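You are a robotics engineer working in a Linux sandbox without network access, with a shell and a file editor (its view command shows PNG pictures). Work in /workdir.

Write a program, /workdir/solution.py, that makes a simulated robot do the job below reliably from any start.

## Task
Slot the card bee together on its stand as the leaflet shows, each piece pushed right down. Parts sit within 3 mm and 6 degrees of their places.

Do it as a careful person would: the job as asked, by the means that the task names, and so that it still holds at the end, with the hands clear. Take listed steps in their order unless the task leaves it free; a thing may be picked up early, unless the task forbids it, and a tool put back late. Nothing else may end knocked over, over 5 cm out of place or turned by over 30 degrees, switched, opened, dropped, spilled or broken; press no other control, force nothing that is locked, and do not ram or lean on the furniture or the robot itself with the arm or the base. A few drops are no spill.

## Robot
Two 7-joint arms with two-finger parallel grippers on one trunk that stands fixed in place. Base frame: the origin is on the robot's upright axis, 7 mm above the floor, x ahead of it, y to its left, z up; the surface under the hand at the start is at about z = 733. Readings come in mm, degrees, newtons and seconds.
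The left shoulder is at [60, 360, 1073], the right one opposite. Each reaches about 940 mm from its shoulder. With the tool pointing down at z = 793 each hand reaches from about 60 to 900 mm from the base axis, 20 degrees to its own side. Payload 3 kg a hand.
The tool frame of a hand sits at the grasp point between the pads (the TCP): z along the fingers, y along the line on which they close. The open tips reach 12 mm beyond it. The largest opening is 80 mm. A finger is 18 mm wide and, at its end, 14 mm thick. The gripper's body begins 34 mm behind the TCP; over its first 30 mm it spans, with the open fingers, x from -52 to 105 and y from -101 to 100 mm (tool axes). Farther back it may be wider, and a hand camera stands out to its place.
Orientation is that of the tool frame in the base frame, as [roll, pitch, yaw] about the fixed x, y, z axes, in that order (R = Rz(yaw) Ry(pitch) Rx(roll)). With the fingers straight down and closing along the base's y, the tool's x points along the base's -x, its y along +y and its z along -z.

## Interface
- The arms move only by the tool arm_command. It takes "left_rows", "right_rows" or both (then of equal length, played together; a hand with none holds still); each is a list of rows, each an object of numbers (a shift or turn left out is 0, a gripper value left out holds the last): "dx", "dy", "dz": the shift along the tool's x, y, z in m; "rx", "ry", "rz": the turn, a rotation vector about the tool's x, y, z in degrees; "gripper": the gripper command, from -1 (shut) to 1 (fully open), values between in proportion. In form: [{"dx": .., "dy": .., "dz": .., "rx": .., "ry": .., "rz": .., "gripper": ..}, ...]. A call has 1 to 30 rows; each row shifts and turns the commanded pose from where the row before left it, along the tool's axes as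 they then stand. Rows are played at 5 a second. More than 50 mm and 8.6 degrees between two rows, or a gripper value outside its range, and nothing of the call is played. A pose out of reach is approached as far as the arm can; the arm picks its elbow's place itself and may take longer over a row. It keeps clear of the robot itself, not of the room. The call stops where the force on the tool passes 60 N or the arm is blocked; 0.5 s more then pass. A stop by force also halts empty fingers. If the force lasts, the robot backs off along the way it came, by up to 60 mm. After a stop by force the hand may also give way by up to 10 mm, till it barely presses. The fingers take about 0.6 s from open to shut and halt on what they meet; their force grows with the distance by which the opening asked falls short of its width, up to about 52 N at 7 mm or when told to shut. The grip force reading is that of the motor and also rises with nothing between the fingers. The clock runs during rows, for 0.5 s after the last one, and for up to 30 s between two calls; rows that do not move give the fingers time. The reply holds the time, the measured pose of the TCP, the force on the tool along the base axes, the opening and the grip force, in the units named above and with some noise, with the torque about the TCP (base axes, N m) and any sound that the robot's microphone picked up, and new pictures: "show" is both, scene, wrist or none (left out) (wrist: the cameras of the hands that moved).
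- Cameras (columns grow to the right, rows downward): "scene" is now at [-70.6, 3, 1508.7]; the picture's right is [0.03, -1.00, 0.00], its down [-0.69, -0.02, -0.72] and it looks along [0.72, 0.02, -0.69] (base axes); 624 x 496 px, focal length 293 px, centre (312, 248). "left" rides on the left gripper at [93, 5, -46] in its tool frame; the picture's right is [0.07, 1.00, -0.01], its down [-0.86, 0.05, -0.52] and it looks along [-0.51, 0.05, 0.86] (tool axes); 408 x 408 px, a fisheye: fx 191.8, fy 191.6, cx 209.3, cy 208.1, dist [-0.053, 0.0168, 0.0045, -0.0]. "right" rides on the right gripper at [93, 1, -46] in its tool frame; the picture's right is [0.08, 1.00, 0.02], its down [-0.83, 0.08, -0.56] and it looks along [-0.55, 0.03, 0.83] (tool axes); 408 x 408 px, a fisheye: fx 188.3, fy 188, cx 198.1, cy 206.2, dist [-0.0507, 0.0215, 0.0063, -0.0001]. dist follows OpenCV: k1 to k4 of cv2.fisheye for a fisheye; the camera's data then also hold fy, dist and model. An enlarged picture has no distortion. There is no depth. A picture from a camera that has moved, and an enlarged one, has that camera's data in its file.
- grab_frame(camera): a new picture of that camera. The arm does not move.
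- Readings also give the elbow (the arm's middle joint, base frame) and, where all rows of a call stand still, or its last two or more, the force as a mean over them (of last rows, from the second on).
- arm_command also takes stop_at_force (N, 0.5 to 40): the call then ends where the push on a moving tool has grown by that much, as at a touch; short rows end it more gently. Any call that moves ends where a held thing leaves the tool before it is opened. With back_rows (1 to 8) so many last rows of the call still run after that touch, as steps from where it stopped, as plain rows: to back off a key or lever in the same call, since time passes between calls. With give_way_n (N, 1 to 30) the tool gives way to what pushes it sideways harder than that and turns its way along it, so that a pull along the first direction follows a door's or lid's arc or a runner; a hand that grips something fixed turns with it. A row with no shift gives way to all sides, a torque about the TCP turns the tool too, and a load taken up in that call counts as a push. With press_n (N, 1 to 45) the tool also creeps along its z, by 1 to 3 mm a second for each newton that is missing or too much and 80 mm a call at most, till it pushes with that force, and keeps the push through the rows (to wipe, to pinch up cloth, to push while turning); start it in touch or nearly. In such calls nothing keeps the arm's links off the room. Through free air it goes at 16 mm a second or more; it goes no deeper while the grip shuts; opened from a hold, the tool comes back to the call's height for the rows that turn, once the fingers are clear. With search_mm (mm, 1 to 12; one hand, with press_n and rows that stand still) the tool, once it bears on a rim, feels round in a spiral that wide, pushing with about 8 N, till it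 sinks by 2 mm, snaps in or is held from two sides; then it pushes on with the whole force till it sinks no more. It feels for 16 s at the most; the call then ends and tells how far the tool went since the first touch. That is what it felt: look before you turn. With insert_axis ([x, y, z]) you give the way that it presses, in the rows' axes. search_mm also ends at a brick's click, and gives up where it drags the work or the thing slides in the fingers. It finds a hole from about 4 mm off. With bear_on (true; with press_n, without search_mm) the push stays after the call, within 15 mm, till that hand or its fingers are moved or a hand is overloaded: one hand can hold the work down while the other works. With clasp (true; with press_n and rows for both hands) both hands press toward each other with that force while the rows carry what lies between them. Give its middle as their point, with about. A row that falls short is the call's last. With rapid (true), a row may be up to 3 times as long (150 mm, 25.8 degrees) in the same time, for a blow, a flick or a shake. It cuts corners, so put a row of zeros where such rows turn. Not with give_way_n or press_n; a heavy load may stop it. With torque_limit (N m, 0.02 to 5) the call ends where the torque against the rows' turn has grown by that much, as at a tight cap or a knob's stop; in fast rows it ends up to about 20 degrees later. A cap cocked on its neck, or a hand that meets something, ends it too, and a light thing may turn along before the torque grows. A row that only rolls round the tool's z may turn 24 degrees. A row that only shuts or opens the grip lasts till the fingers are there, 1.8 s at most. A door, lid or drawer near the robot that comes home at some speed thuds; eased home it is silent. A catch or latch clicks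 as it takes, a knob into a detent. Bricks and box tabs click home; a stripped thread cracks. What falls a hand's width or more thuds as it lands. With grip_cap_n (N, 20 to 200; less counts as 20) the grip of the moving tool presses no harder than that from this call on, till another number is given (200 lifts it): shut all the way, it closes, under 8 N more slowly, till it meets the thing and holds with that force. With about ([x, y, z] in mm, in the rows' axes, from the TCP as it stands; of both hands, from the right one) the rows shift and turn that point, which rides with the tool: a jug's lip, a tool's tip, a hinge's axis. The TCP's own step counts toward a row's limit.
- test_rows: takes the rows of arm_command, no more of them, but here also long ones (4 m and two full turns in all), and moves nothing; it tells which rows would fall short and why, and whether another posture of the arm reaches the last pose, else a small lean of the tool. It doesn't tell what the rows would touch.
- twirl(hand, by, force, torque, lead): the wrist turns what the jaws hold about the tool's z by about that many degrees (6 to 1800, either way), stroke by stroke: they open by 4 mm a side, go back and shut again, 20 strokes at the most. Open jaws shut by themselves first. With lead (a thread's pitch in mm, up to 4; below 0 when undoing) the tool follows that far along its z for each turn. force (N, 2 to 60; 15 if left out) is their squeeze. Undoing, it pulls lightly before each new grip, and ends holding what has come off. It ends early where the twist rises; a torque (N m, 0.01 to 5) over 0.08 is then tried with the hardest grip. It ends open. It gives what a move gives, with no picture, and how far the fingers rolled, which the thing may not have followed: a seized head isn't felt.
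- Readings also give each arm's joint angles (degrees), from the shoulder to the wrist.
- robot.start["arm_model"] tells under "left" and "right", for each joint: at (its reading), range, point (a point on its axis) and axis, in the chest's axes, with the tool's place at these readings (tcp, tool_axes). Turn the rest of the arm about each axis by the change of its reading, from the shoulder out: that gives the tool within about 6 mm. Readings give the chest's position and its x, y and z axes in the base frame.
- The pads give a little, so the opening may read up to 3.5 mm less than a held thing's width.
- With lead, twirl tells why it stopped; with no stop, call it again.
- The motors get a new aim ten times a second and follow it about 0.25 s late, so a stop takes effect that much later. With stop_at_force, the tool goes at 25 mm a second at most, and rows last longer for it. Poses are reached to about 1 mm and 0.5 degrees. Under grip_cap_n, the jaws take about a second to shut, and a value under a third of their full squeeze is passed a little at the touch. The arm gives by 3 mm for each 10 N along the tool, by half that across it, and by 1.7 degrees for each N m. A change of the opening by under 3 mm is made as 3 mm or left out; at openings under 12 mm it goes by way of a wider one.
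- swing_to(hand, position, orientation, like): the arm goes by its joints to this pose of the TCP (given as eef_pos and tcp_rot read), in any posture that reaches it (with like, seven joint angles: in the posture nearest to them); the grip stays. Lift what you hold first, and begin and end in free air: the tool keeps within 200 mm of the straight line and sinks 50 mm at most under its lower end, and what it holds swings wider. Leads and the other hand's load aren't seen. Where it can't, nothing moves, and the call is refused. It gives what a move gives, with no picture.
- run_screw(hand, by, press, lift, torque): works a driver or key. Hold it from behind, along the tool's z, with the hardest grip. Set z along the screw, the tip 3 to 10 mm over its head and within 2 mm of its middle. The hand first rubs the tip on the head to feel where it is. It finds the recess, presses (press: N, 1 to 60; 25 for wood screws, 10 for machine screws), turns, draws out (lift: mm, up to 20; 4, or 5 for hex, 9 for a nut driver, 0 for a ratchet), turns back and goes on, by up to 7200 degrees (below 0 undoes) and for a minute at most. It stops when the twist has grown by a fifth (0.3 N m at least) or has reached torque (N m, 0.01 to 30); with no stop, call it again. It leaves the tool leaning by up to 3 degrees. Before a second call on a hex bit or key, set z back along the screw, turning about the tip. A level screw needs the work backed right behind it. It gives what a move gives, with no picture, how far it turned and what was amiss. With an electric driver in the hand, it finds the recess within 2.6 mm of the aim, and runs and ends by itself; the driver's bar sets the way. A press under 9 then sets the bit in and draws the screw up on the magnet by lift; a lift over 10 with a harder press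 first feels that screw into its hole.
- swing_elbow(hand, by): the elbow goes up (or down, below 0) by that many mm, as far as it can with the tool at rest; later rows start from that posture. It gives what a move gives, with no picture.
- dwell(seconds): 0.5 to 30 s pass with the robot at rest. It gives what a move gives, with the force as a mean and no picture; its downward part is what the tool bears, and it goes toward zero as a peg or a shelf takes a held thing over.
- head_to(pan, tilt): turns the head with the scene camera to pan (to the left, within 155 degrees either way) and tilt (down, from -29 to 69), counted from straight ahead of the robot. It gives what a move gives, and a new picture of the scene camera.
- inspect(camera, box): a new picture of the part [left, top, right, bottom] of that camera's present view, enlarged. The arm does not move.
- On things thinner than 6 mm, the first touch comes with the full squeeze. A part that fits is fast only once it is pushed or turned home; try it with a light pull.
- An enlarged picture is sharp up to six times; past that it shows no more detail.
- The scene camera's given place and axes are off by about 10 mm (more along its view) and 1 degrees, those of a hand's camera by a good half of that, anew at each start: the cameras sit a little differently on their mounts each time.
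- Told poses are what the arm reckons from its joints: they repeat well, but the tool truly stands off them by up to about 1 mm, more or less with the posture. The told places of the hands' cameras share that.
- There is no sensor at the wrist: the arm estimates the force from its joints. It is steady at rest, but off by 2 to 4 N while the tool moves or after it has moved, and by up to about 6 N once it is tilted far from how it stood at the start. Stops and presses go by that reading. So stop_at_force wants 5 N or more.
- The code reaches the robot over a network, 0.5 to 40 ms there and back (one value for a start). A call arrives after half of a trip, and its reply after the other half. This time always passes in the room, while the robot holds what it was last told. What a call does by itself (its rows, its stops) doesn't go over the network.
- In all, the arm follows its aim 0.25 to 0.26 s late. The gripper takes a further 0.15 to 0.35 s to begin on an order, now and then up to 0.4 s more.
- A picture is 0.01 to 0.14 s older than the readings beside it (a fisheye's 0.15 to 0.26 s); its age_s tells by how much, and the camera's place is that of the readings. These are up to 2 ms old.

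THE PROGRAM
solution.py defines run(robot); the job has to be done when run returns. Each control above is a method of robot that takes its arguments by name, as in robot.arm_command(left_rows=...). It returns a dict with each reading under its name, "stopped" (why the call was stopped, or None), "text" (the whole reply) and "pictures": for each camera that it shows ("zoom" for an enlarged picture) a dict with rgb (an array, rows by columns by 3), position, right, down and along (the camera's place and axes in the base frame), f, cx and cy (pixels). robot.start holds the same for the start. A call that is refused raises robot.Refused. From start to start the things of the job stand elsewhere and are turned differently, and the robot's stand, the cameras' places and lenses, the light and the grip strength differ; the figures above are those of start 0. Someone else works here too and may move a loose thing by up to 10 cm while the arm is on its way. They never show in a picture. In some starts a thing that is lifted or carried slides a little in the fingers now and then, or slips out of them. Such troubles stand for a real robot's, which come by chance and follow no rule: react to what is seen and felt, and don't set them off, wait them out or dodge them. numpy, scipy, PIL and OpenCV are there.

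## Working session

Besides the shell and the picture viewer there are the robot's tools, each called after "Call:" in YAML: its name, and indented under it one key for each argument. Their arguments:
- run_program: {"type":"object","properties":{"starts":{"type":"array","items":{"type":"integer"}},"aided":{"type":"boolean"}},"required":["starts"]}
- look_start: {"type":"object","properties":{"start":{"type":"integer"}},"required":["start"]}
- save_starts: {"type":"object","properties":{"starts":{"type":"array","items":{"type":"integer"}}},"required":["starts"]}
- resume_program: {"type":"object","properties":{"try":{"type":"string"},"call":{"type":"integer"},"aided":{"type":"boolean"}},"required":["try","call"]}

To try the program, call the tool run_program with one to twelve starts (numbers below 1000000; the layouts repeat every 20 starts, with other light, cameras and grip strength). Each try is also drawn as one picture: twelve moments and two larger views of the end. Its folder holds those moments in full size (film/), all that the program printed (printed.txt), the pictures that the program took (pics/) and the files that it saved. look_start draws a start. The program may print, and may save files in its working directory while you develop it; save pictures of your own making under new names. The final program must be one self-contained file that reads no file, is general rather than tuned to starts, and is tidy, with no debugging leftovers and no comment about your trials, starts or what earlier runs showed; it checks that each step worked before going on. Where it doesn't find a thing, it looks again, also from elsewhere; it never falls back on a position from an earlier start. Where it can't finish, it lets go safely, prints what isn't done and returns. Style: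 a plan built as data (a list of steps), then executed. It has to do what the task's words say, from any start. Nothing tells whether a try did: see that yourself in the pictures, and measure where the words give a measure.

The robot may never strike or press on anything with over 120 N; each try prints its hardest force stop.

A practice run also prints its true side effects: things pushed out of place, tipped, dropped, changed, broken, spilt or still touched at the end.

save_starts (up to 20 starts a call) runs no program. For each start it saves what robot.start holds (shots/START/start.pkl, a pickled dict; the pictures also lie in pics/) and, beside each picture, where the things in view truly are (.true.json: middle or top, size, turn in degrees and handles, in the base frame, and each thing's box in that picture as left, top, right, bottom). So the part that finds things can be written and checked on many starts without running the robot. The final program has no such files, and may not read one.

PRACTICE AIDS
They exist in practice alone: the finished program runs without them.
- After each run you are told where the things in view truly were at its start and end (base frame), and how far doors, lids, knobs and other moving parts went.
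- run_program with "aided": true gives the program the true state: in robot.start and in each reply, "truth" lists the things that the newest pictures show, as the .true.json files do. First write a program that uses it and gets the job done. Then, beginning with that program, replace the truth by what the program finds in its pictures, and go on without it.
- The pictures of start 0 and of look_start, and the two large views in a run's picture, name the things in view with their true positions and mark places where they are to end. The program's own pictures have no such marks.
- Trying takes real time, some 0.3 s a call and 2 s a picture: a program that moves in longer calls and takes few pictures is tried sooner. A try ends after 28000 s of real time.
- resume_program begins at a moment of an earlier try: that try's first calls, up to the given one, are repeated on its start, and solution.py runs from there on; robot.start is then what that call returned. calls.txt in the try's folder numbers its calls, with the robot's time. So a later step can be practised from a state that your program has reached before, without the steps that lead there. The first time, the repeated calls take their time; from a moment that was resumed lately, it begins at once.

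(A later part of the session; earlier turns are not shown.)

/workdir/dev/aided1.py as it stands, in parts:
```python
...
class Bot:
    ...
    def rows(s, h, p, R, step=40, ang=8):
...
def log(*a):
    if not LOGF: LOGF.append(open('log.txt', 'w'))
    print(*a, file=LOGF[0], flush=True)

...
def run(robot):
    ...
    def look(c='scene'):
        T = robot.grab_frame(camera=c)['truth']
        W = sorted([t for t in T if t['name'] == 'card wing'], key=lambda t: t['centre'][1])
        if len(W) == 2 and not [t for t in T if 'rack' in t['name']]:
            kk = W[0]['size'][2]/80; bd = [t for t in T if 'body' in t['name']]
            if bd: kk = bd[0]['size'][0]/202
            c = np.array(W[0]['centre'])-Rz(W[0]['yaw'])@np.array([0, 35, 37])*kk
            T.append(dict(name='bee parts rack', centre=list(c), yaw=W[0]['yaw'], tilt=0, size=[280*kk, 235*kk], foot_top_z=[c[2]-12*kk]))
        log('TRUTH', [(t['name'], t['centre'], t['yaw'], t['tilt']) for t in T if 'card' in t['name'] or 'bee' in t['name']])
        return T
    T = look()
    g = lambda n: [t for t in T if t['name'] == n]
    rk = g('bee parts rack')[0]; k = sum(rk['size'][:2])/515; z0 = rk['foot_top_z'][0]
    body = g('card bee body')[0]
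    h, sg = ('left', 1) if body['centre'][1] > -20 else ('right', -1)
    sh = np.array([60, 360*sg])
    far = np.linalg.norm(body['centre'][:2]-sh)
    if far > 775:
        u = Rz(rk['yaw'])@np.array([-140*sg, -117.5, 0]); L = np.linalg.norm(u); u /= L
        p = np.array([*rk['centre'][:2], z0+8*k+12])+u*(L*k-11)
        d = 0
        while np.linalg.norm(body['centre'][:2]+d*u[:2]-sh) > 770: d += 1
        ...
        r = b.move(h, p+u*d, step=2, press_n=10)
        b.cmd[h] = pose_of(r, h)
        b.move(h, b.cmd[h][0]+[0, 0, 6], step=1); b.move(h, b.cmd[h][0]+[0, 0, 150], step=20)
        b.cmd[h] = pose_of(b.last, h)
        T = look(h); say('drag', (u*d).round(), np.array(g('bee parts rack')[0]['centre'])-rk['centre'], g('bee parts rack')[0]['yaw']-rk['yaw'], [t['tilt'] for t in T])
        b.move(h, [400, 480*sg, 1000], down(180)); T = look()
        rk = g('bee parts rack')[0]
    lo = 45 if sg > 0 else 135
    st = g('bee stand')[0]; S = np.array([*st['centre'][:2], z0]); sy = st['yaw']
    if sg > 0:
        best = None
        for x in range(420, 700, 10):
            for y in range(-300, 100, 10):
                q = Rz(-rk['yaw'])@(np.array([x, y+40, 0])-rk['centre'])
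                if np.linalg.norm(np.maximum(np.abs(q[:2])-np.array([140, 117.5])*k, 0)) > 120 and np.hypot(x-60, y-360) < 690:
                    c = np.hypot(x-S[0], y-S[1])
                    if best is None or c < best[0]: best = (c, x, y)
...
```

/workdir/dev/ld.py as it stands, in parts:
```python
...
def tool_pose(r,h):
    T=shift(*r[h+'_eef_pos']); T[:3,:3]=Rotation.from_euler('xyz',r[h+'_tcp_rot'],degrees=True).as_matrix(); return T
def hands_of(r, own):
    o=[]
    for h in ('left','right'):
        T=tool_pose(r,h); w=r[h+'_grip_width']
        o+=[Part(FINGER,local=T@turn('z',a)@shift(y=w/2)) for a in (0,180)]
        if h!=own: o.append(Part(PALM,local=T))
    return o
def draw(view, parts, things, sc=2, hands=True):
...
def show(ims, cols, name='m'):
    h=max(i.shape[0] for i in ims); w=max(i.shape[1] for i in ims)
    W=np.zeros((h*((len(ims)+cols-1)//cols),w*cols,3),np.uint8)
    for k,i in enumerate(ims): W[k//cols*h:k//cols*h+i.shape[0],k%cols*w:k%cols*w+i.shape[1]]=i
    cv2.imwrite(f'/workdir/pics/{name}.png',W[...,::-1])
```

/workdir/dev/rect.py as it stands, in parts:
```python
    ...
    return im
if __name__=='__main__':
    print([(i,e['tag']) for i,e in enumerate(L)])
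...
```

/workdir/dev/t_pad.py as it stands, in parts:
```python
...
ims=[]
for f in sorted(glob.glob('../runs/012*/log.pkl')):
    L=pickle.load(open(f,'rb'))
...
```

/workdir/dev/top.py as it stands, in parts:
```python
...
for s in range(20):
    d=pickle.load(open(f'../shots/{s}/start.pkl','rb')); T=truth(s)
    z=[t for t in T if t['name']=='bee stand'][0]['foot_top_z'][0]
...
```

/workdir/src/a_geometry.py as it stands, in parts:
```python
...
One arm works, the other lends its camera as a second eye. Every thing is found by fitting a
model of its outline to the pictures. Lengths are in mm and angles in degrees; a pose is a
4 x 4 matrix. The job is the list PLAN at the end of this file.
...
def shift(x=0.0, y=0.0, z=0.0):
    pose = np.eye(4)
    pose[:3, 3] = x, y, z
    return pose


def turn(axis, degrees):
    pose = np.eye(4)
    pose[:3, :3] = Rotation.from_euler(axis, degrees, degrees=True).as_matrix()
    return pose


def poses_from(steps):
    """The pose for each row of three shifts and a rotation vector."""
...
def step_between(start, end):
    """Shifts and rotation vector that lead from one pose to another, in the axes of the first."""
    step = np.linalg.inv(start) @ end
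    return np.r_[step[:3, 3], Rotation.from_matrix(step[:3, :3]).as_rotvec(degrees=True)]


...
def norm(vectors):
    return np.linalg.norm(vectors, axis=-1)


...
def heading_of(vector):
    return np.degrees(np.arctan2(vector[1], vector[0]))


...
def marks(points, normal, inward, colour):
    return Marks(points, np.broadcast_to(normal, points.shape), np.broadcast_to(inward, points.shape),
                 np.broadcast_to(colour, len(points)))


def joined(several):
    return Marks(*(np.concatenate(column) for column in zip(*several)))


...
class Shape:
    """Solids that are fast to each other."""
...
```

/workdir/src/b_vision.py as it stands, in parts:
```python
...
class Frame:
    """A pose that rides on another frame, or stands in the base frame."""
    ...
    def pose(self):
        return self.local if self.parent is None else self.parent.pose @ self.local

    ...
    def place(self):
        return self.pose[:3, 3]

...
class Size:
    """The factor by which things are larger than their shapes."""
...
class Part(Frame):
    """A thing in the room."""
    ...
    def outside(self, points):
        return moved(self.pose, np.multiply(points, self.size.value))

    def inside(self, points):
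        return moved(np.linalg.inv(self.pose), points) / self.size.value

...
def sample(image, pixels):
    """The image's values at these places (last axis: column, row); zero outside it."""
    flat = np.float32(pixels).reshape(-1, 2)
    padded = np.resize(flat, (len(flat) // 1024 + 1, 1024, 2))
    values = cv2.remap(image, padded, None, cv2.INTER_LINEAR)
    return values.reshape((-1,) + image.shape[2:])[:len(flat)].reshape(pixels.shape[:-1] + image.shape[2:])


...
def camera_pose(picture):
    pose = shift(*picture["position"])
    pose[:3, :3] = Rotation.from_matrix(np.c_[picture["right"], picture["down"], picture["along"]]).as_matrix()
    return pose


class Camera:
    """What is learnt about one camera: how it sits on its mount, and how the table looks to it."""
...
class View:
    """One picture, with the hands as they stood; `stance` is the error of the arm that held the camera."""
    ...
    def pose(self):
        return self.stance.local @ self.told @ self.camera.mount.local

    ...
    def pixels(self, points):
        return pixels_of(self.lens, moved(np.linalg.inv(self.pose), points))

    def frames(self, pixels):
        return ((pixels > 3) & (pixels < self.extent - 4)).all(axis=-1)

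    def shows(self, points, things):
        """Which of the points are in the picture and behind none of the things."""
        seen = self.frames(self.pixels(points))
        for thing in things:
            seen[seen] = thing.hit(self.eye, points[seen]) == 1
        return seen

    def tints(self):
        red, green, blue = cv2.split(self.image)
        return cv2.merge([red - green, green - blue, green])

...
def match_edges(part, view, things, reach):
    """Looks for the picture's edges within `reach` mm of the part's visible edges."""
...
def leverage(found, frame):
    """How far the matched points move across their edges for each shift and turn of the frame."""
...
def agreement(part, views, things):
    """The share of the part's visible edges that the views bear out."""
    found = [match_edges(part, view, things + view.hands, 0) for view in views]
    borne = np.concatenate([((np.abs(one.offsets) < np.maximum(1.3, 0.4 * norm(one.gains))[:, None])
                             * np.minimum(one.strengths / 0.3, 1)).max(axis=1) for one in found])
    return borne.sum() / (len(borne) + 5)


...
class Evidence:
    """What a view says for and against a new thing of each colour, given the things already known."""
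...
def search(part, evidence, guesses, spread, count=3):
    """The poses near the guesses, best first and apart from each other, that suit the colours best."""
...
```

View /workdir/pics/m.png

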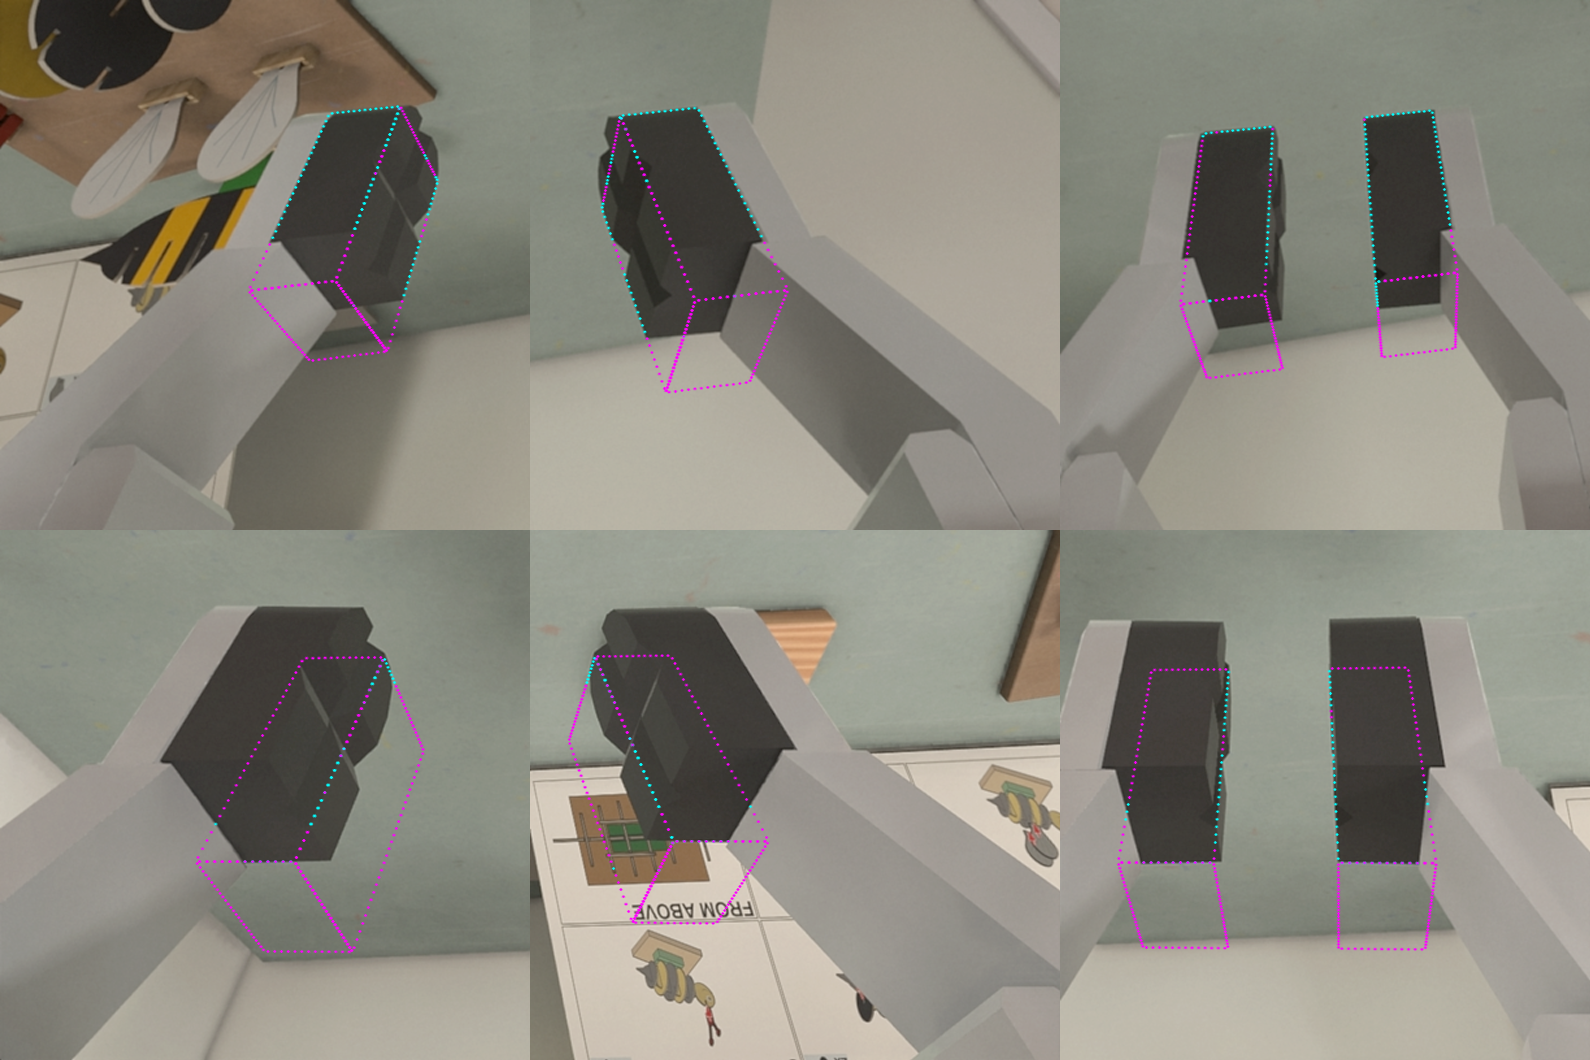

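```bash
cd /workdir/dev && cat > sv.py <<'EOF'
from ld import *
def grid(xs,ys,yaws,z):
    g=np.array(list(itertools.product(xs,ys,yaws)),float)
    return poses_from(np.c_[g[:,:2],np.full(len(g),z),np.zeros((len(g),2)),g[:,2]])
def load(f):
    s=int(f.split('start')[1].split('/')[0]); L=pickle.load(open(f,'rb')); st=pickle.load(open(f'../shots/{s}/start.pkl','rb'))
    cams={c:Camera() for c in ('scene','left','right')}
    P=grid(range(420,800,15),range(-450,450,15),[0],738)[:,:3,3]
    for c in cams:
        v=View(L[0]['pic'] if c=='scene' else st['pictures'][c],cams[c],Frame(),hands_of(L[0]['read'] if c=='scene' else st,c))
        cams[c].table_tint=np.median(sample(v.tints(),v.pixels(P[v.shows(P,v.hands)])),axis=0)
    stances={}; V=[]
    for l in L:
        key=(l['hand'],)+tuple(np.rint(l['pic']['position']/20))
        v=View(l['pic'],cams[l['hand']],stances.setdefault(key,Frame()),hands_of(l['read'],l['hand'])); v.tag=l['tag']; v.name=l['hand']; v.read=l['read']; V.append(v)
    T={}
    for l in L:
        for t in l['truth'] or []: T[t['name'],tuple(t['centre'])]=t
    return s,cams,V,list(T.values())
if __name__=='__main__':
  ims=[]; out={}
  for f in sorted(glob.glob('../runs/012*/log.pkl')):
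    s,cams,V,T=load(f); t0=time.time()
    k=Size(); table=Frame(local=shift(z=738)); stand=Part(STAND,k,table); rack=Part(RACK,k,table)
    ev=[Evidence(V[0],[])]
    rack.put(search(rack,ev,grid(range(480,860,20),range(-400,400,20),range(-130,-49,10),738),[10,10,0,0,0,5],1)[0],table)
    ev=[Evidence(V[0],[rack])]
    stand.put(search(stand,ev,grid(range(430,860,15),range(-500,500,15),range(-180,0,20),738),[8,8,0,0,0,10],1)[0],table)
    tr={t['name']:t for t in T}
    def rep(): return np.r_[stand.place[:2]-tr['bee stand']['centre'][:2],heading_of(stand.pose[:,0])-tr['bee stand']['yaw'],table.place[2]-tr['bee stand']['foot_top_z'][0], 100*(k.value-tr['card bee body']['size'][0]/202)]
    r0=rep()
    fit([(rack,V[1])],{rack:[10,10,0,0,0,3],k:.05},[rack],25,600)
    fit([(stand,V[2])],{stand:[8,8,0,0,0,5]},[stand],20,600)
    W=[v for v in V if v.tag in('rack','stand')]
    S=[(p,v) for v in W for p in (rack,stand)]
    for h in ('left','right'):
        for st in {v.stance for v in W if v.name==h}:
            fit([(p,v) for p,v in S if v.stance is st],{st:[12,12,12,0,0,0]},[rack,stand],35,1000)
    r1=rep(); print([v.stance.place.round() for v in W[2:]])
    print(s,r0,r1,np.array([agreement(rack if v.tag=='rack' else stand,[v],[rack,stand]) for v in W]),round(time.time()-t0,1))
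    ims+=[draw(v,[rack,stand],[rack,stand],1.3 if v.name!='scene' else .85) for v in W]
  show(ims[:9],3)
EOF
python sv.py
```

```text
[array([ 9., -0.,  4.]), array([ 9., -0.,  4.]), array([10., -2.,  8.]), array([10., 15.,  1.]), array([10., 15.,  1.]), array([-12.,  18.,   1.]), array([-1., 10.,  7.])]
20 [-6.89  5.35  5.89  5.    5.94] [-9.19  4.83 -2.27  5.   -1.89] [0.57 0.59 0.47 0.25 0.5  0.46 0.29 0.38 0.46] 1.7
[array([29., -5., -3.]), array([29., -5., -3.]), array([30., -3., -2.]), array([23., -5., -3.]), array([23., -5., -3.]), array([ 28., -19.,  -4.]), array([21., -6., -1.])]
21 [ 36.12 -12.76  -6.59 -11.     1.98] [ 32.57 -11.12  -0.54 -11.     2.61] [0.45 0.67 0.5  0.27 0.51 0.58 0.73 0.71 0.79] 1.6
[array([-4.,  5.,  9.]), array([-4.,  5.,  9.]), array([-8.,  2.,  7.]), array([ 0., 21., -1.]), array([ 0., 21., -1.]), array([-8., 20., -0.]), array([ 5., 16., -1.])]
22 [ 3.62 12.62  0.98 -1.    3.96] [-2.58 12.58  0.5  -1.   -1.27] [0.49 0.8  0.46 0.63 0.44 0.47 0.74 0.73 0.64] 1.5
[array([19.,  6., -1.]), array([19.,  6., -1.]), array([22.,  4., -3.]), array([10.,  0.,  7.]), array([10.,  0.,  7.]), array([ 16., -11.,   7.]), array([10.,  5.,  7.])]
24 [28.4  -3.56 -1.13  1.   -1.49] [21.16  0.41  1.58  1.    0.12] [0.6  0.72 0.53 0.58 0.44 0.53 0.84 0.74 0.71] 1.6
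[array([16.,  2., -1.]), array([16.,  2., -1.]), array([16.,  1., -1.]), array([17., -6., 10.]), array([17., -6., 10.]), array([11., -7.,  1.]), array([  4., -10.,   8.])]
26 [ 7.9  -4.63 10.01  1.   -0.5 ] [ 7.13 -6.38 -0.72  1.    1.21] [0.57 0.56 0.49 0.2  0.43 0.39 0.45 0.48 0.68] 1.6
[array([13.,  7., -2.]), array([13.,  7., -2.]), array([14., 12., -3.]), array([12., -4.,  9.]), array([12., -4.,  9.]), array([ 24., -11.,   4.]), array([ 8., -6.,  1.])]
29 [22.64 -2.52 -2.12 -9.    2.48] [19.92 -0.26  0.01 -9.    0.29] [0.5  0.83 0.49 0.64 0.43 0.49 0.81 0.64 0.71] 1.5
[array([-13.,  14., -33.]), array([-13.,  14., -33.]), array([-32.,  16., -14.]), array([ -1.,  21., -26.]), array([ -1.,  21., -26.]), array([-9.,  3., 20.]), array([-16.,   7., -23.])]
32 [-30.25   9.9    2.05  -3.    -5.94] [-28.09  11.13  -1.53  -3.   -11.46] [0.26 0.61 0.19 0.32 0.22 0.16 0.49 0.4  0.62] 1.6
[array([ 2.,  1., 14.]), array([ 2.,  1., 14.]), array([ 7., 15., 28.]), array([ 8., -9.,  5.]), array([ 8., -9.,  5.]), array([ 13.,  12., -21.]), array([ 28., -12., -22.])]
37 [  5.17 -12.53   4.48   6.    -3.47] [  8.08  -6.24   2.11   6.   -12.87] [0.25 0.38 0.28 0.44 0.26 0.22 0.59 0.48 0.43] 1.6
```

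View /workdir/pics/m.png

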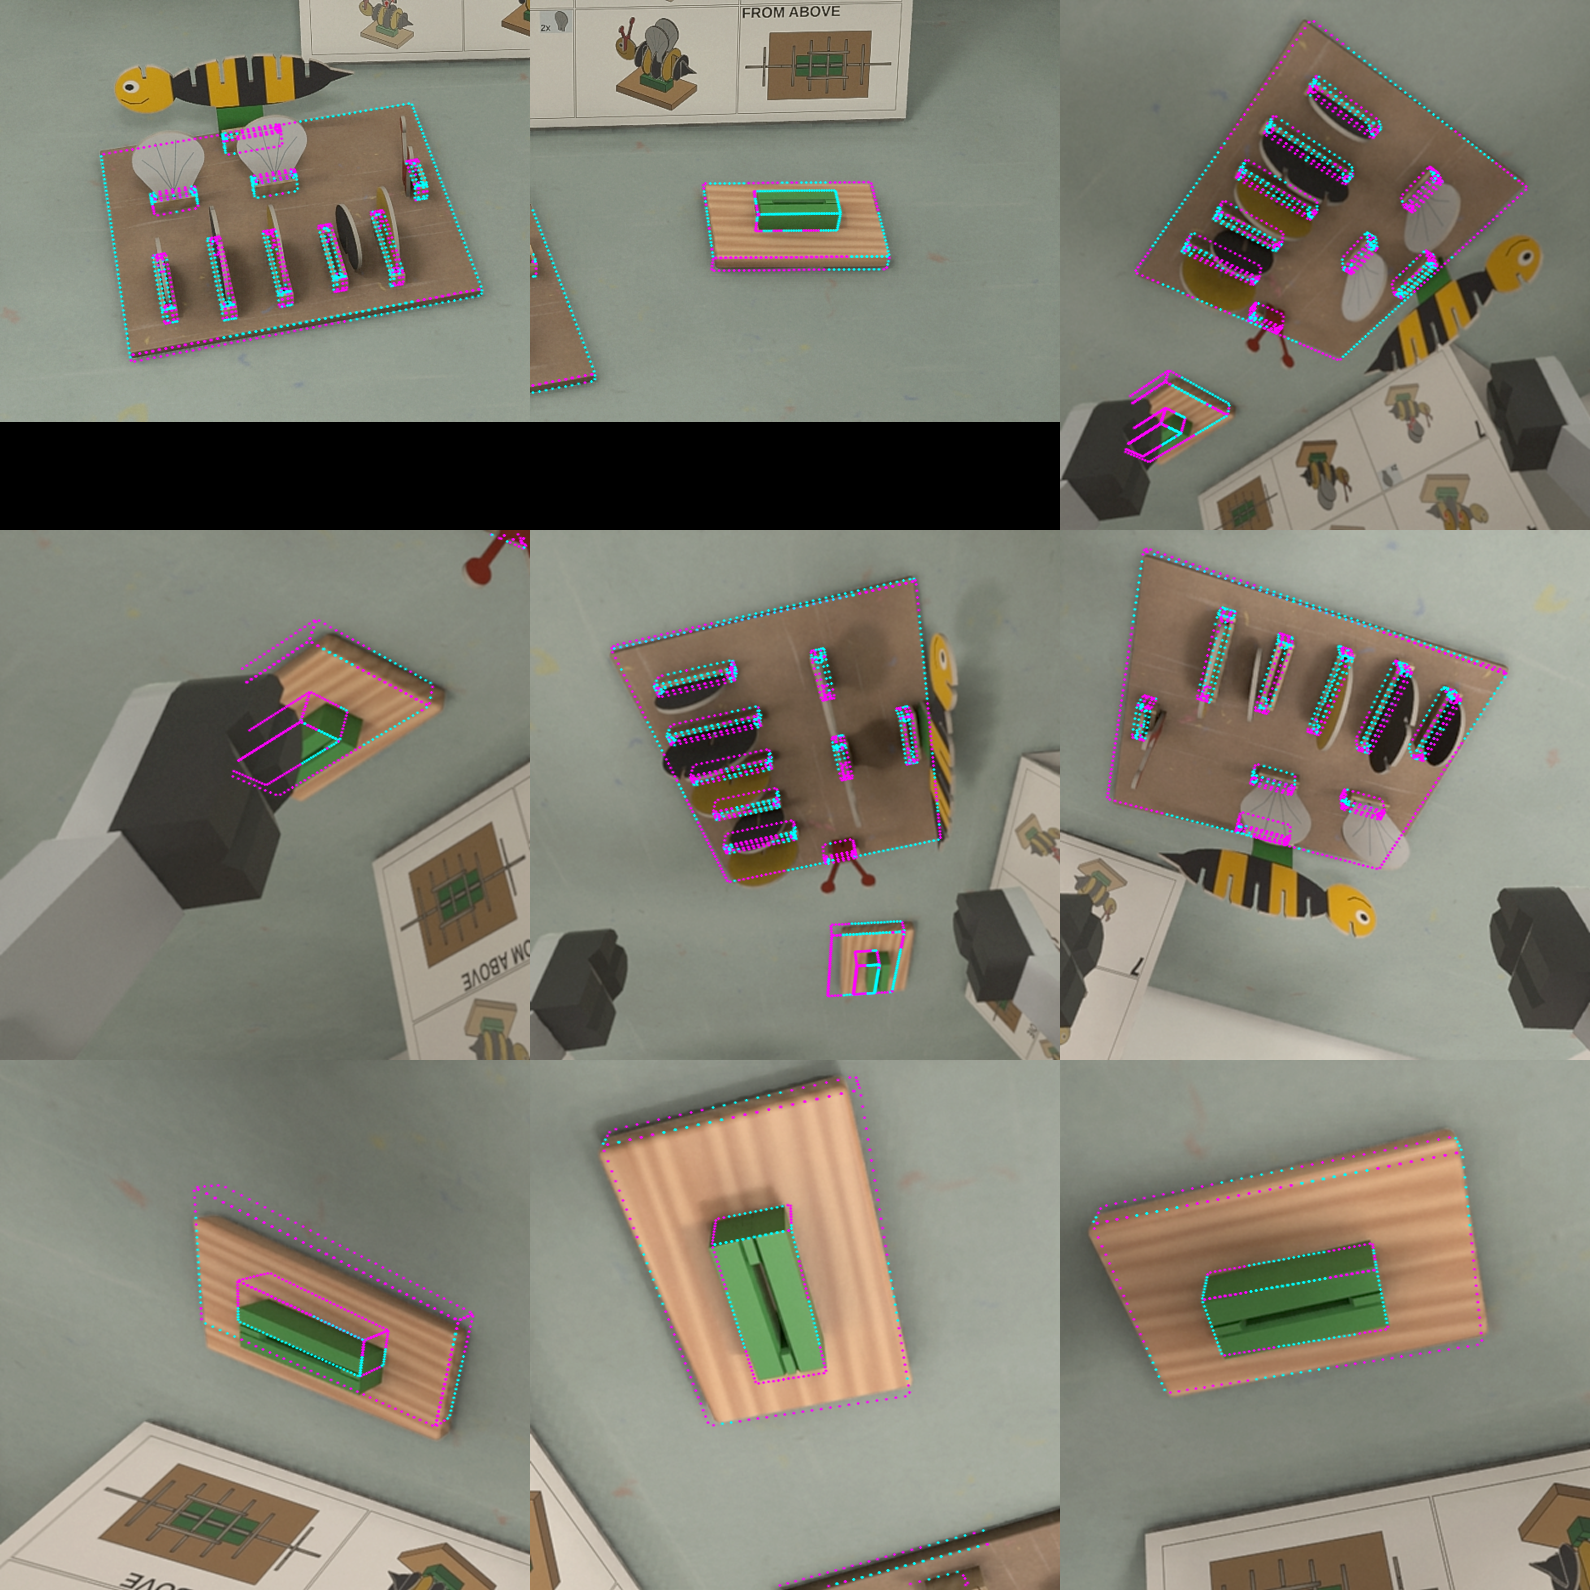

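```bash
cd /workdir/dev && cat > refine.py <<'EOF'
from sv import *
from scipy.spatial import cKDTree
class Lines(Box):
    def __init__(s, L):
        s.edges=joined([marks(np.linspace(a,b,n),np.array(N,float),np.array(I,float),c) for a,b,n,N,I,c in L]); s.faces=s.edges
    def hit(s,e,p): return np.ones(len(p))
PAR=dict(bx=70,by=45,bz=14,gx=33,gy=14,gz=32,gz0=14,mw=3.5,rz=8,hz=24,ho=5.25,hi=2.25,he=4,
   lb=42,lw=29,lf=24,ly=62,ll=68,ls=52,xb=-9,yb=95,xf=118,yf=10,yd=-62,yw=35,
   px=9,px2=-9,pz=-5,pt=11,po=9.5,pi=0,po2=9.5,pi2=0)
def build(p):
    g=type('o',(),p)
    def holder(x,y,length,across):
        half=length/2
        spans=[((-half-g.he,half+g.he),(s*g.hi,s*g.ho)) for s in (-1,1)]+[((s*half,s*(half+g.he)),(-g.hi,g.hi)) for s in (-1,1)]
        return [Box(np.add(x,sp[across]),np.add(y,sp[1-across]),(g.rz,g.hz),WOOD,5.0123) for sp in spans]
    H=[(g.xb,g.yb,g.lb,0),(-85,g.yw,g.lw,0),(0,g.yw,g.lw,0),(g.xf,g.yf,g.lf,1),(-15,g.yd,g.ly,1),(75,g.yd,g.ly,1),(-60,g.yd,g.ll,1),(-105,g.yd,g.ls,1),(30,g.yd,g.ls,1)]
    return dict(rack=Shape('rack',Box((-140,140),(-117.5,117.5),(0,g.rz),WOOD,5.0123),*(b for h in H for b in holder(*h))),
      stand=Shape('stand',Box((-g.bx,g.bx),(-g.by,g.by),(0,g.bz),WOOD,4.0123),Box((-g.gx,g.gx),(-g.gy,g.gy),(g.gz0,g.gz),GREEN,2.0123),
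            Lines([((-28,s*g.mw,g.gz),(28,s*g.mw,g.gz),20,(0,0,1),(0,s,0),ANY) for s in (-1,1)])),
      pad=Shape('pad',Lines([((g.px,1,g.pt),(g.px,8,g.pt),12,(1,0,0),(0,0,-1),BLACK),((g.px,g.po,-4),(g.px,g.po2,8),20,(1,0,0),(0,-1,0),BLACK),
            ((g.px,g.pi,-4),(g.px,g.pi2,8),20,(1,0,0),(0,1,0),BLACK),((g.px2,1,g.pz),(g.px2,7,g.pz),12,(0,0,-1),(1,0,0),BLACK),
            ((-8,g.pi,g.pz),(8,g.pi,g.pz),12,(0,0,-1),(0,1,0),BLACK),((g.px,2,g.pz),(g.px,7,g.pz),8,(0,0,-1),(-1,0,0),ANY)])))
def setup(f,SH):
    s,cams,V,T=load(f); tr={t['name']:t for t in T}
    k=Size(); k.value=tr['card bee body']['size'][0]/202; z=tr['bee stand']['foot_top_z'][0]
    table=Frame(local=shift(z=z)); st=tr['bee stand']
    stand=Part(SH['stand'],k,table,shift(*st['centre'][:2])@turn('z',st['yaw']))
    w=min([t for t in T if 'wing' in t['name']],key=lambda t:t['centre'][1])
    rack=Part(SH['rack'],k,table,shift(*w['centre'][:2])@turn('z',w['yaw'])@shift(0,-35*k.value))
    pcs=[]
    for t in T:
        for sh in (BODY,LARGE_DISC,YELLOW_DISC,SMALL_DISC,FEELERS,WING):
            if sh.name.split()[0] in t['name'] and 'card' in t['name']:
                pcs.append(Part(sh,k,table,shift(*t['centre'][:2],(8-sh.low[2])*k.value)@turn('z',t['yaw']+(90 if t['size'][0]<5 else 0))@shift(14*k.value*(sh is BODY))))
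    W=[v for v in V if v.tag in('rack','stand')]
    S=[(p,v) for v in W for p in (rack,stand)]; things=[rack,stand]+pcs
    for c in cams:
        for sg in (1,.3): fit([(p,v) for p,v in S if v.name==c],{cams[c].mount:np.array([4,4,5,.5,.5,.5])*sg*(1.8 if c=='scene' else 1)},things,sg*(45 if c=='scene' else 20),3000)
    free={stand:[2,2,0,0,0,1],rack:[2,2,0,0,0,1],table:[0,0,2,0,0,0],k:.01}
    free.update({c.mount:[2,2,2,.3,.3,.3] for c in cams.values()}); free.update({v.stance:[.5,.5,.5,0,0,0] for v in W if v.name!='scene'})
    fit(S,free,things,3,100)
    F=[(Part(SH['pad'],local=tool_pose(v.read,v.name)@turn('z',a)@shift(y=v.read[v.name+'_grip_width']/2)),v) for v in V if v.tag=='finger' for a in (0,180)]
    for p,v in F: v.hands=[]
    o=type('o',(),dict(locals())); return o
def rep(o):
    print(o.s,np.r_[o.stand.place[:2]-o.st['centre'][:2],heading_of(o.stand.pose[:,0])-o.st['yaw'],o.table.place[2]-o.z,100*(o.k.value-o.tr['card bee body']['size'][0]/202)],*[step_between(np.eye(4),c.mount.local).round(1) for c in o.cams.values()], 'stance',np.array([norm(v.stance.place) for v in o.W[3:]]).round(1))
def step(D,P,names,blur,pads):
    SH=build(P); dS=[build({**P,n:P[n]+1e-4}) for n in names]
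    A=np.eye(len(names))/1.5**2; b=np.zeros(len(names)); back=[]
    for o in D:
        S=o.S+(o.F if pads else [])
        for p,v in S: p.shape=SH[p.shape.name]
        sp=np.concatenate([np.atleast_1d(x) for x in o.free.values()]); rows=[];offs=[];ws=[]
        for p,v in S:
            m=match_edges(p,v,o.things+v.hands,2.5)
            if not len(m.points): continue
            e=p.shape.edges.points; i=cKDTree(e).query(p.inside(m.points))[1]
            J=np.array([(((d[p.shape.name].edges.points[i]-e[i])/1e-4*p.size.value)@p.pose[:3,:3].T*m.gains).sum(1) for d in dS]).T
            bl=blur*(2.5 if p.shape.name=='pad' and blur>1 else 1)
            w=m.strengths*np.exp(-.5*(m.offsets/bl)**2); t=w.sum(1)
            rows.append(np.hstack([J,np.hstack([leverage(m,f) for f in o.free])*sp])); offs.append((w*m.offsets).sum(1)/(t+1e-12)); ws.append(.3*t/(t+.1)/bl**2)
        J=np.vstack(rows); r=np.concatenate(offs); w=np.concatenate(ws); H=(J.T*w)@J; g=(J.T*w)@r; n=len(names)
        cur=np.concatenate([np.r_[f.place/.5,0,0,0] if any(f is v.stance for v in o.W) else 0*np.atleast_1d(x) for f,x in o.free.items()])
        g[n:]-=cur
        C=np.linalg.inv(H[n:,n:]+np.eye(len(sp))); A+=H[:n,:n]-H[:n,n:]@C@H[n:,:n]; b+=g[:n]-H[:n,n:]@C@g[n:]; back.append((o,C,H,g,sp))
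    d=np.linalg.solve(A,b)
    for o,C,H,g,sp in back:
        x=C@(g[n:]-H[n:,:n]@d)*sp
        for f,s in zip(o.free,np.split(x,np.cumsum([len(np.atleast_1d(x)) for x in o.free.values()]))):
            if isinstance(f,Size): f.value*=1+s[0]
            else: f.local=f.local@poses_from(s)
    for nm,x in zip(names,d): P[nm]+=x
if __name__=='__main__':
    P=dict(PAR); D=[setup(f,build(P)) for f in sorted(glob.glob('../runs/012*/log.pkl'))]
    N=[n for n in P if n[0]!='p']
    for bl in (3,2,1.5,1.5,1,1,.8): step(D,P,N,bl,False)
    for o in D: rep(o)
    print({k:round(float(v),2) for k,v in P.items()})
    o=D[6]; show([draw(o.F[i][1],[o.F[i][0],o.F[i+1][0]],[],1.3) for i in range(0,12,2)]+[draw(v,o.things,o.things,1.3) for v in o.W[-3:]],3,'m2')
    for bl in (4,4,3,2,1.5,1,1,.8,.8): step(D,P,list(P),bl,True)
    for o in D: rep(o)
    print({k:round(float(v),2) for k,v in P.items()})
    o=D[6]; show([draw(o.F[i][1],[o.F[i][0],o.F[i+1][0]],[],1.3) for i in range(0,12,2)]+[draw(v,o.things,o.things,1.3) for v in o.W[-3:]],3)
    show([draw(o.W[0],o.things,o.things,2.5)],1,'m3')
EOF
time python refine.py
```

```text
20 [-0.16 -0.94  0.36  1.81 -0.06] [  2.1   5.7 -18.8  -0.    0.1  -1.8] [ 0.8  2.3 -7.  -0.   0.3  0.2] [3.5 7.9 2.4 0.  0.7 0.3] stance [0.6 0.7 0.5 0.5 0.3 0.3]
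21 [-0.01  0.05 -0.18  1.52 -0.48] [-0.4  7.7 -4.5 -0.4 -0.3 -0.4] [-1.8  5.1  1.   0.2 -0.1  0.3] [ 3.1 -4.7 -1.  -0.3  0.  -0.3] stance [0.6 0.6 0.3 0.3 0.4 0.5]
22 [-0.11  0.49  0.16  1.12  0.21] [ -6.  -15.2  -2.3  -0.6   0.9   0.5] [ -0.6   3.9 -10.3  -0.5  -0.2   0.2] [ 7.   2.1  3.  -0.7 -0.1 -0.1] stance [0.2 0.2 0.4 0.4 0.3 0.1]
24 [-0.07  0.65  0.37  2.52 -0.52] [-3.   6.2 -6.8 -0.4  0.3  0.5] [ 2.4  2.8 -0.5  0.9  0.  -0.1] [ 3.4 -5.7 -7.5 -0.2 -0.   0.3] stance [0.5 0.5 0.7 0.7 0.5 0.4]
26 [-0.55  0.81  0.46  2.14 -0.46] [-4.2  6.4  8.4 -0.1  0.  -1.2] [ 0.  -5.1  4.8 -0.1  0.6 -0.4] [ 0.1  0.1  2.8 -0.3 -0.9  0.1] stance [0.6 0.7 0.2 0.2 0.3 0.4]
29 [ 0.35  0.55 -0.1   2.39 -0.31] [-2.6 -7.4 23.9 -0.9  0.6  0. ] [-3.1 -0.6 -0.8  0.1 -0.2 -0.1] [-2.9 -2.8 -8.1 -0.  -0.7  0.3] stance [0.3 0.2 0.4 0.4 0.6 0.2]
32 [-0.09  0.57 -0.28  1.58 -0.16] [-4.1 -3.1 -1.   1.   0.7 -0.5] [-4.7 -9.6 -1.6  0.1  0.4  0.7] [-2.9 -0.2  3.8  0.2 -0.3 -0.5] stance [0.2 0.3 0.3 0.3 0.4 0.3]
37 [-0.49  0.43 -0.29  1.24  0.43] [-11.9  -3.6  19.8  -0.5   0.3  -0. ] [-0.4  0.1 -8.2  0.2  0.2 -0.1] [-2.5 -1.7  1.9 -0.4  0.1  0.3] stance [0.5 0.5 0.4 0.4 0.4 0.3]
{'bx': 69.8, 'by': 44.95, 'bz': 10.78, 'gx': 32.18, 'gy': 13.77, 'gz': 30.33, 'gz0': 12.88, 'mw': 3.03, 'rz': 6.42, 'hz': 20.1, 'ho': 5.96, 'hi': 2.52, 'he': 2.58, 'lb': 42.42, 'lw': 31.02, 'lf': 24.85, 'ly': 63.92, 'll': 69.45, 'ls': 52.09, 'xb': -9.72, 'yb': 96.48, 'xf': 118.12, 'yf': 10.22, 'yd': -61.89, 'yw': 34.56, 'px': 9.0, 'px2': -9.0, 'pz': -5.0, 'pt': 11.0, 'po': 9.5, 'pi': 0.0, 'po2': 9.5, 'pi2': 0.0}
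20 [ 0.77 -0.84  0.37  1.36  0.2 ] [ -0.    7.3 -20.8   0.1   0.1  -1.7] [ 2.8  0.3 -7.9 -0.1  0.3  0.2] [ 3.5  8.2  2.7 -0.   0.6  0.3] stance [0.7 0.6 1.1 1.1 0.8 0.6]
21 [ 0.44  0.19 -0.18  2.3  -0.05] [-0.5  8.2 -8.2 -0.4 -0.4 -0.4] [-0.4  4.5 -1.9  0.1 -0.1  0.3] [ 2.9 -4.  -1.4 -0.3  0.1 -0.3] stance [1.4 0.4 0.9 0.9 1.  0.5]
22 [0.02 0.51 0.26 2.36 0.02] [  2.3 -11.    2.8  -0.3   0.5   0.3] [ -2.6   3.9 -10.5  -0.5  -0.1   0. ] [ 6.5  4.6  1.9 -0.3  0.  -0.1] stance [0.3 0.4 0.6 0.6 0.5 0.3]
24 [ 0.62  0.6   0.48  2.06 -0.33] [-1.3  7.9 -7.7 -0.3  0.1  0.4] [ 3.1  2.2 -1.3  0.8  0.  -0.2] [ 2.5 -5.5 -7.  -0.1  0.1  0.2] stance [0.9 0.7 0.8 0.8 1.1 0.6]
26 [-0.67  0.51  0.28  1.85 -0.21] [-8.   7.8  6.6 -0.   0.2 -1. ] [ 2.1 -5.7  4.3 -0.1  0.4 -0.3] [ 0.4  0.   2.7 -0.3 -1.   0.2] stance [0.4 0.7 0.5 0.5 0.6 0.4]
29 [ 0.62  0.69 -0.2   2.24 -0.22] [-0.2 -5.1 25.3 -0.7  0.5  0.1] [-1.4 -0.5 -1.1  0.1 -0.3 -0.2] [-2.7 -1.9 -8.1  0.1 -0.7  0.4] stance [0.7 0.4 0.7 0.7 0.8 0.5]
32 [ 0.42  0.54 -0.37  1.56 -0.05] [-4.5 -2.2 -0.5  1.1  0.8 -0.4] [-2.6 -7.4 -2.5  0.3  0.3  0.7] [-3.3  0.3  3.7  0.2 -0.3 -0.4] stance [0.7 0.6 0.8 0.8 0.6 0.6]
37 [-0.2   0.92 -0.29  1.58  0.04] [-5.9 -0.7 25.7 -0.3  0.  -0.1] [-0.4 -0.1 -6.9  0.1  0.2 -0.1] [-1.9 -0.3  2.7 -0.3  0.   0.3] stance [0.1 0.5 0.3 0.3 0.6 0.6]
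{'bx': 69.8, 'by': 44.93, 'bz': 10.79, 'gx': 32.18, 'gy': 13.74, 'gz': 30.21, 'gz0': 12.87, 'mw': 2.05, 'rz': 6.34, 'hz': 18.36, 'ho': 6.07, 'hi': 2.37, 'he': 2.78, 'lb': 40.91, 'lw': 30.86, 'lf': 25.48, 'ly': 62.72, 'll': 68.71, 'ls': 51.51, 'xb': -10.38, 'yb': 97.77, 'xf': 118.18, 'yf': 10.41, 'yd': -61.38, 'yw': 34.76, 'px': 8.76, 'px2': -8.81, 'pz': -6.64, 'pt': 8.73, 'po': 9.41, 'pi': -0.08, 'po2': 9.39, 'pi2': -0.1}
real	1m3.219s
user	1m20.006s
sys	0m4.960s
```

View /workdir/pics/m.png

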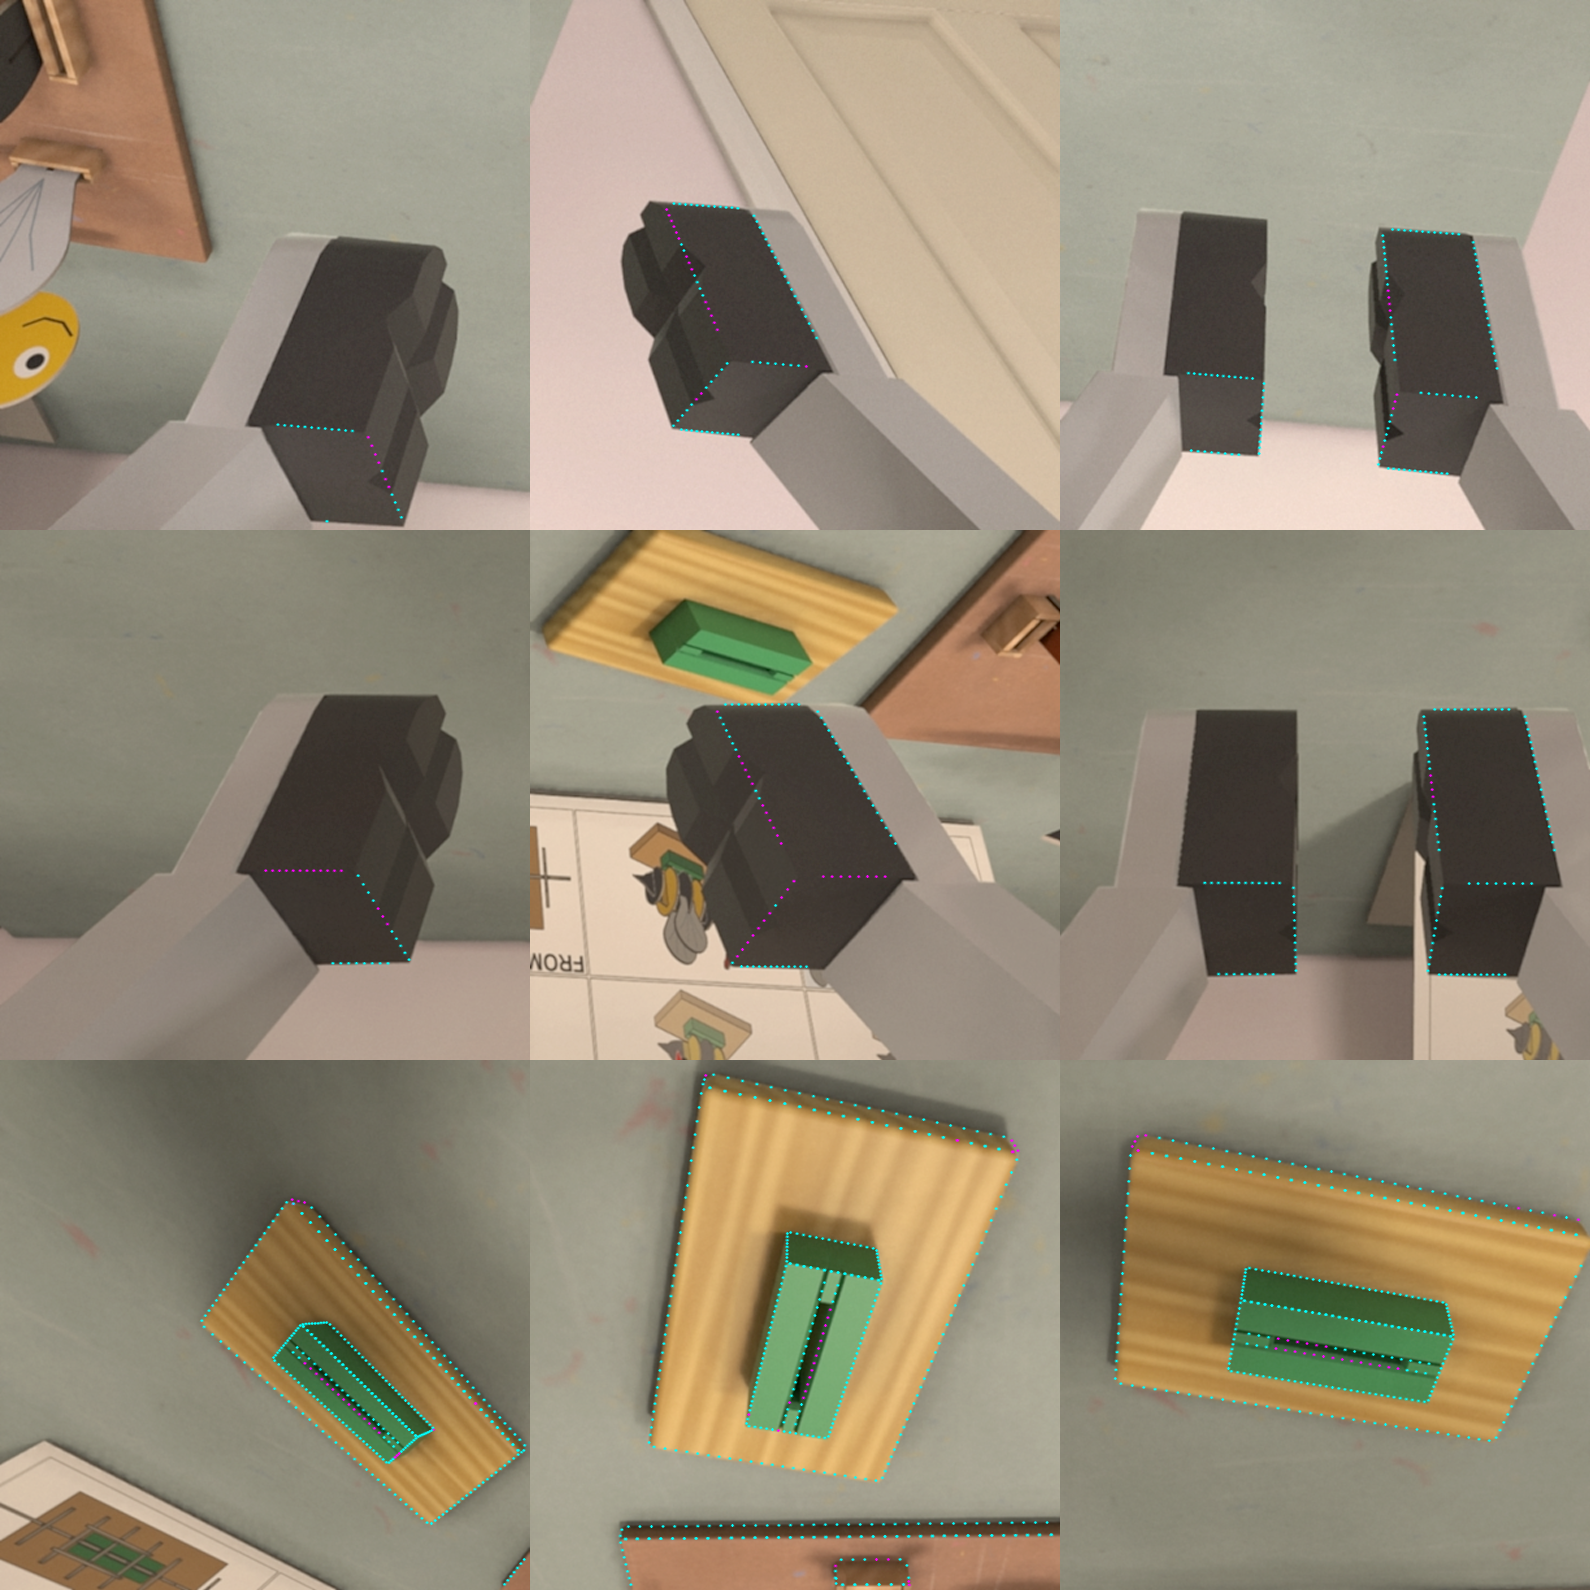

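```bash
cd /workdir/dev && cat > t_cards.py <<'EOF'
from ld import *
L=pickle.load(open('../runs/007_start13/log.pkl','rb'))
cam=Camera(); k=Size(); k.value=.938
cam.table_tint=np.median(View(L[16]['pic'],cam,Frame(),[]).tints()[:200,300:].reshape(-1,3),axis=0)
ims=[]
for i,sh,gx,gz in ((2,BODY,0,10),(3,BODY,0,10),(4,BODY,0,10),(7,LARGE_DISC,0,28),(10,YELLOW_DISC,0,20),(13,SMALL_DISC,0,14),(16,WING,0,50),(19,FEELERS,19,30)):
    l=L[i]; v=View(l['pic'],cam,Frame(),hands_of(l['read'],'right')); T=tool_pose(l['read'],'left')
    vs=[View(L[j]['pic'],cam,Frame(),v.hands) for j in (2,3,4)] if sh is BODY else [v]
    p=Part(sh,k); r=np.random.default_rng(0)
    G=np.concatenate([T@turn('x',180)@turn('z',a)@shift(0,0,-gz-12)@poses_from(r.normal(size=(3000,6))*[15,0,10,0,3,0]) for a in (0,180)])
    p.local=search(p,[Evidence(w,[]) for w in vs],G,[3,0,3,0,2,0],1)[0]
    fit([(p,w) for w in vs],{p:[2,3,2,.5,3,.5]},[p],6,1000)
    print(sh.name,agreement(p,[v],[p]),step_between(T@turn('x',180),p.pose))
    x0={2:-118,3:-48,4:12}.get(i,-40); z1=28 if sh is BODY else sh.high[2]+2; s=6.5
    X,Z=np.meshgrid(x0+np.arange(520)/s,z1-np.arange(590)/s)
    Q=np.dstack([X,0*X+1.5*np.sign(p.inside(v.eye)[1]),Z])
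    v=max(vs,key=lambda w:w.frames(w.pixels(p.outside(Q[::9,::9]))).sum())
    im=cv2.remap(v.lens['rgb'],np.float32(v.pixels(p.outside(Q))),None,cv2.INTER_CUBIC); im=np.uint8(255*(im/255.)**.7)
    for q in sh.edges.points: cv2.circle(im,(int((q[0]-x0)*s*16),int((z1-q[2])*s*16)),12,(255,0,255),-1,cv2.LINE_AA,4)
    ims.append(im)
show(ims,3)
EOF
python t_cards.py
```

```text
body 0.62818104 [ -8.75  -1.58 -23.89  -1.48   0.21 179.47]
body 0.8414094 [ -8.75  -1.58 -23.89  -1.48   0.21 179.47]
body 0.89298517 [ -8.75  -1.58 -23.89  -1.48   0.21 179.47]
large black disc 0.87757003 [  1.7   -3.38 -37.01   0.21  -0.5    0.24]
yellow disc 0.8908114 [   1.79   -4.72  -36.74    0.73    0.35 -179.8 ]
small black disc 0.8595518 [   2.34   -3.4   -28.93    0.62    0.13 -179.89]
wing 0.85347646 [   3.52   -2.23  -68.66    0.03    1.36 -179.9 ]
feeler piece 0.8080364 [-17.52  -3.45 -51.93   0.31  -0.34   0.12]
```

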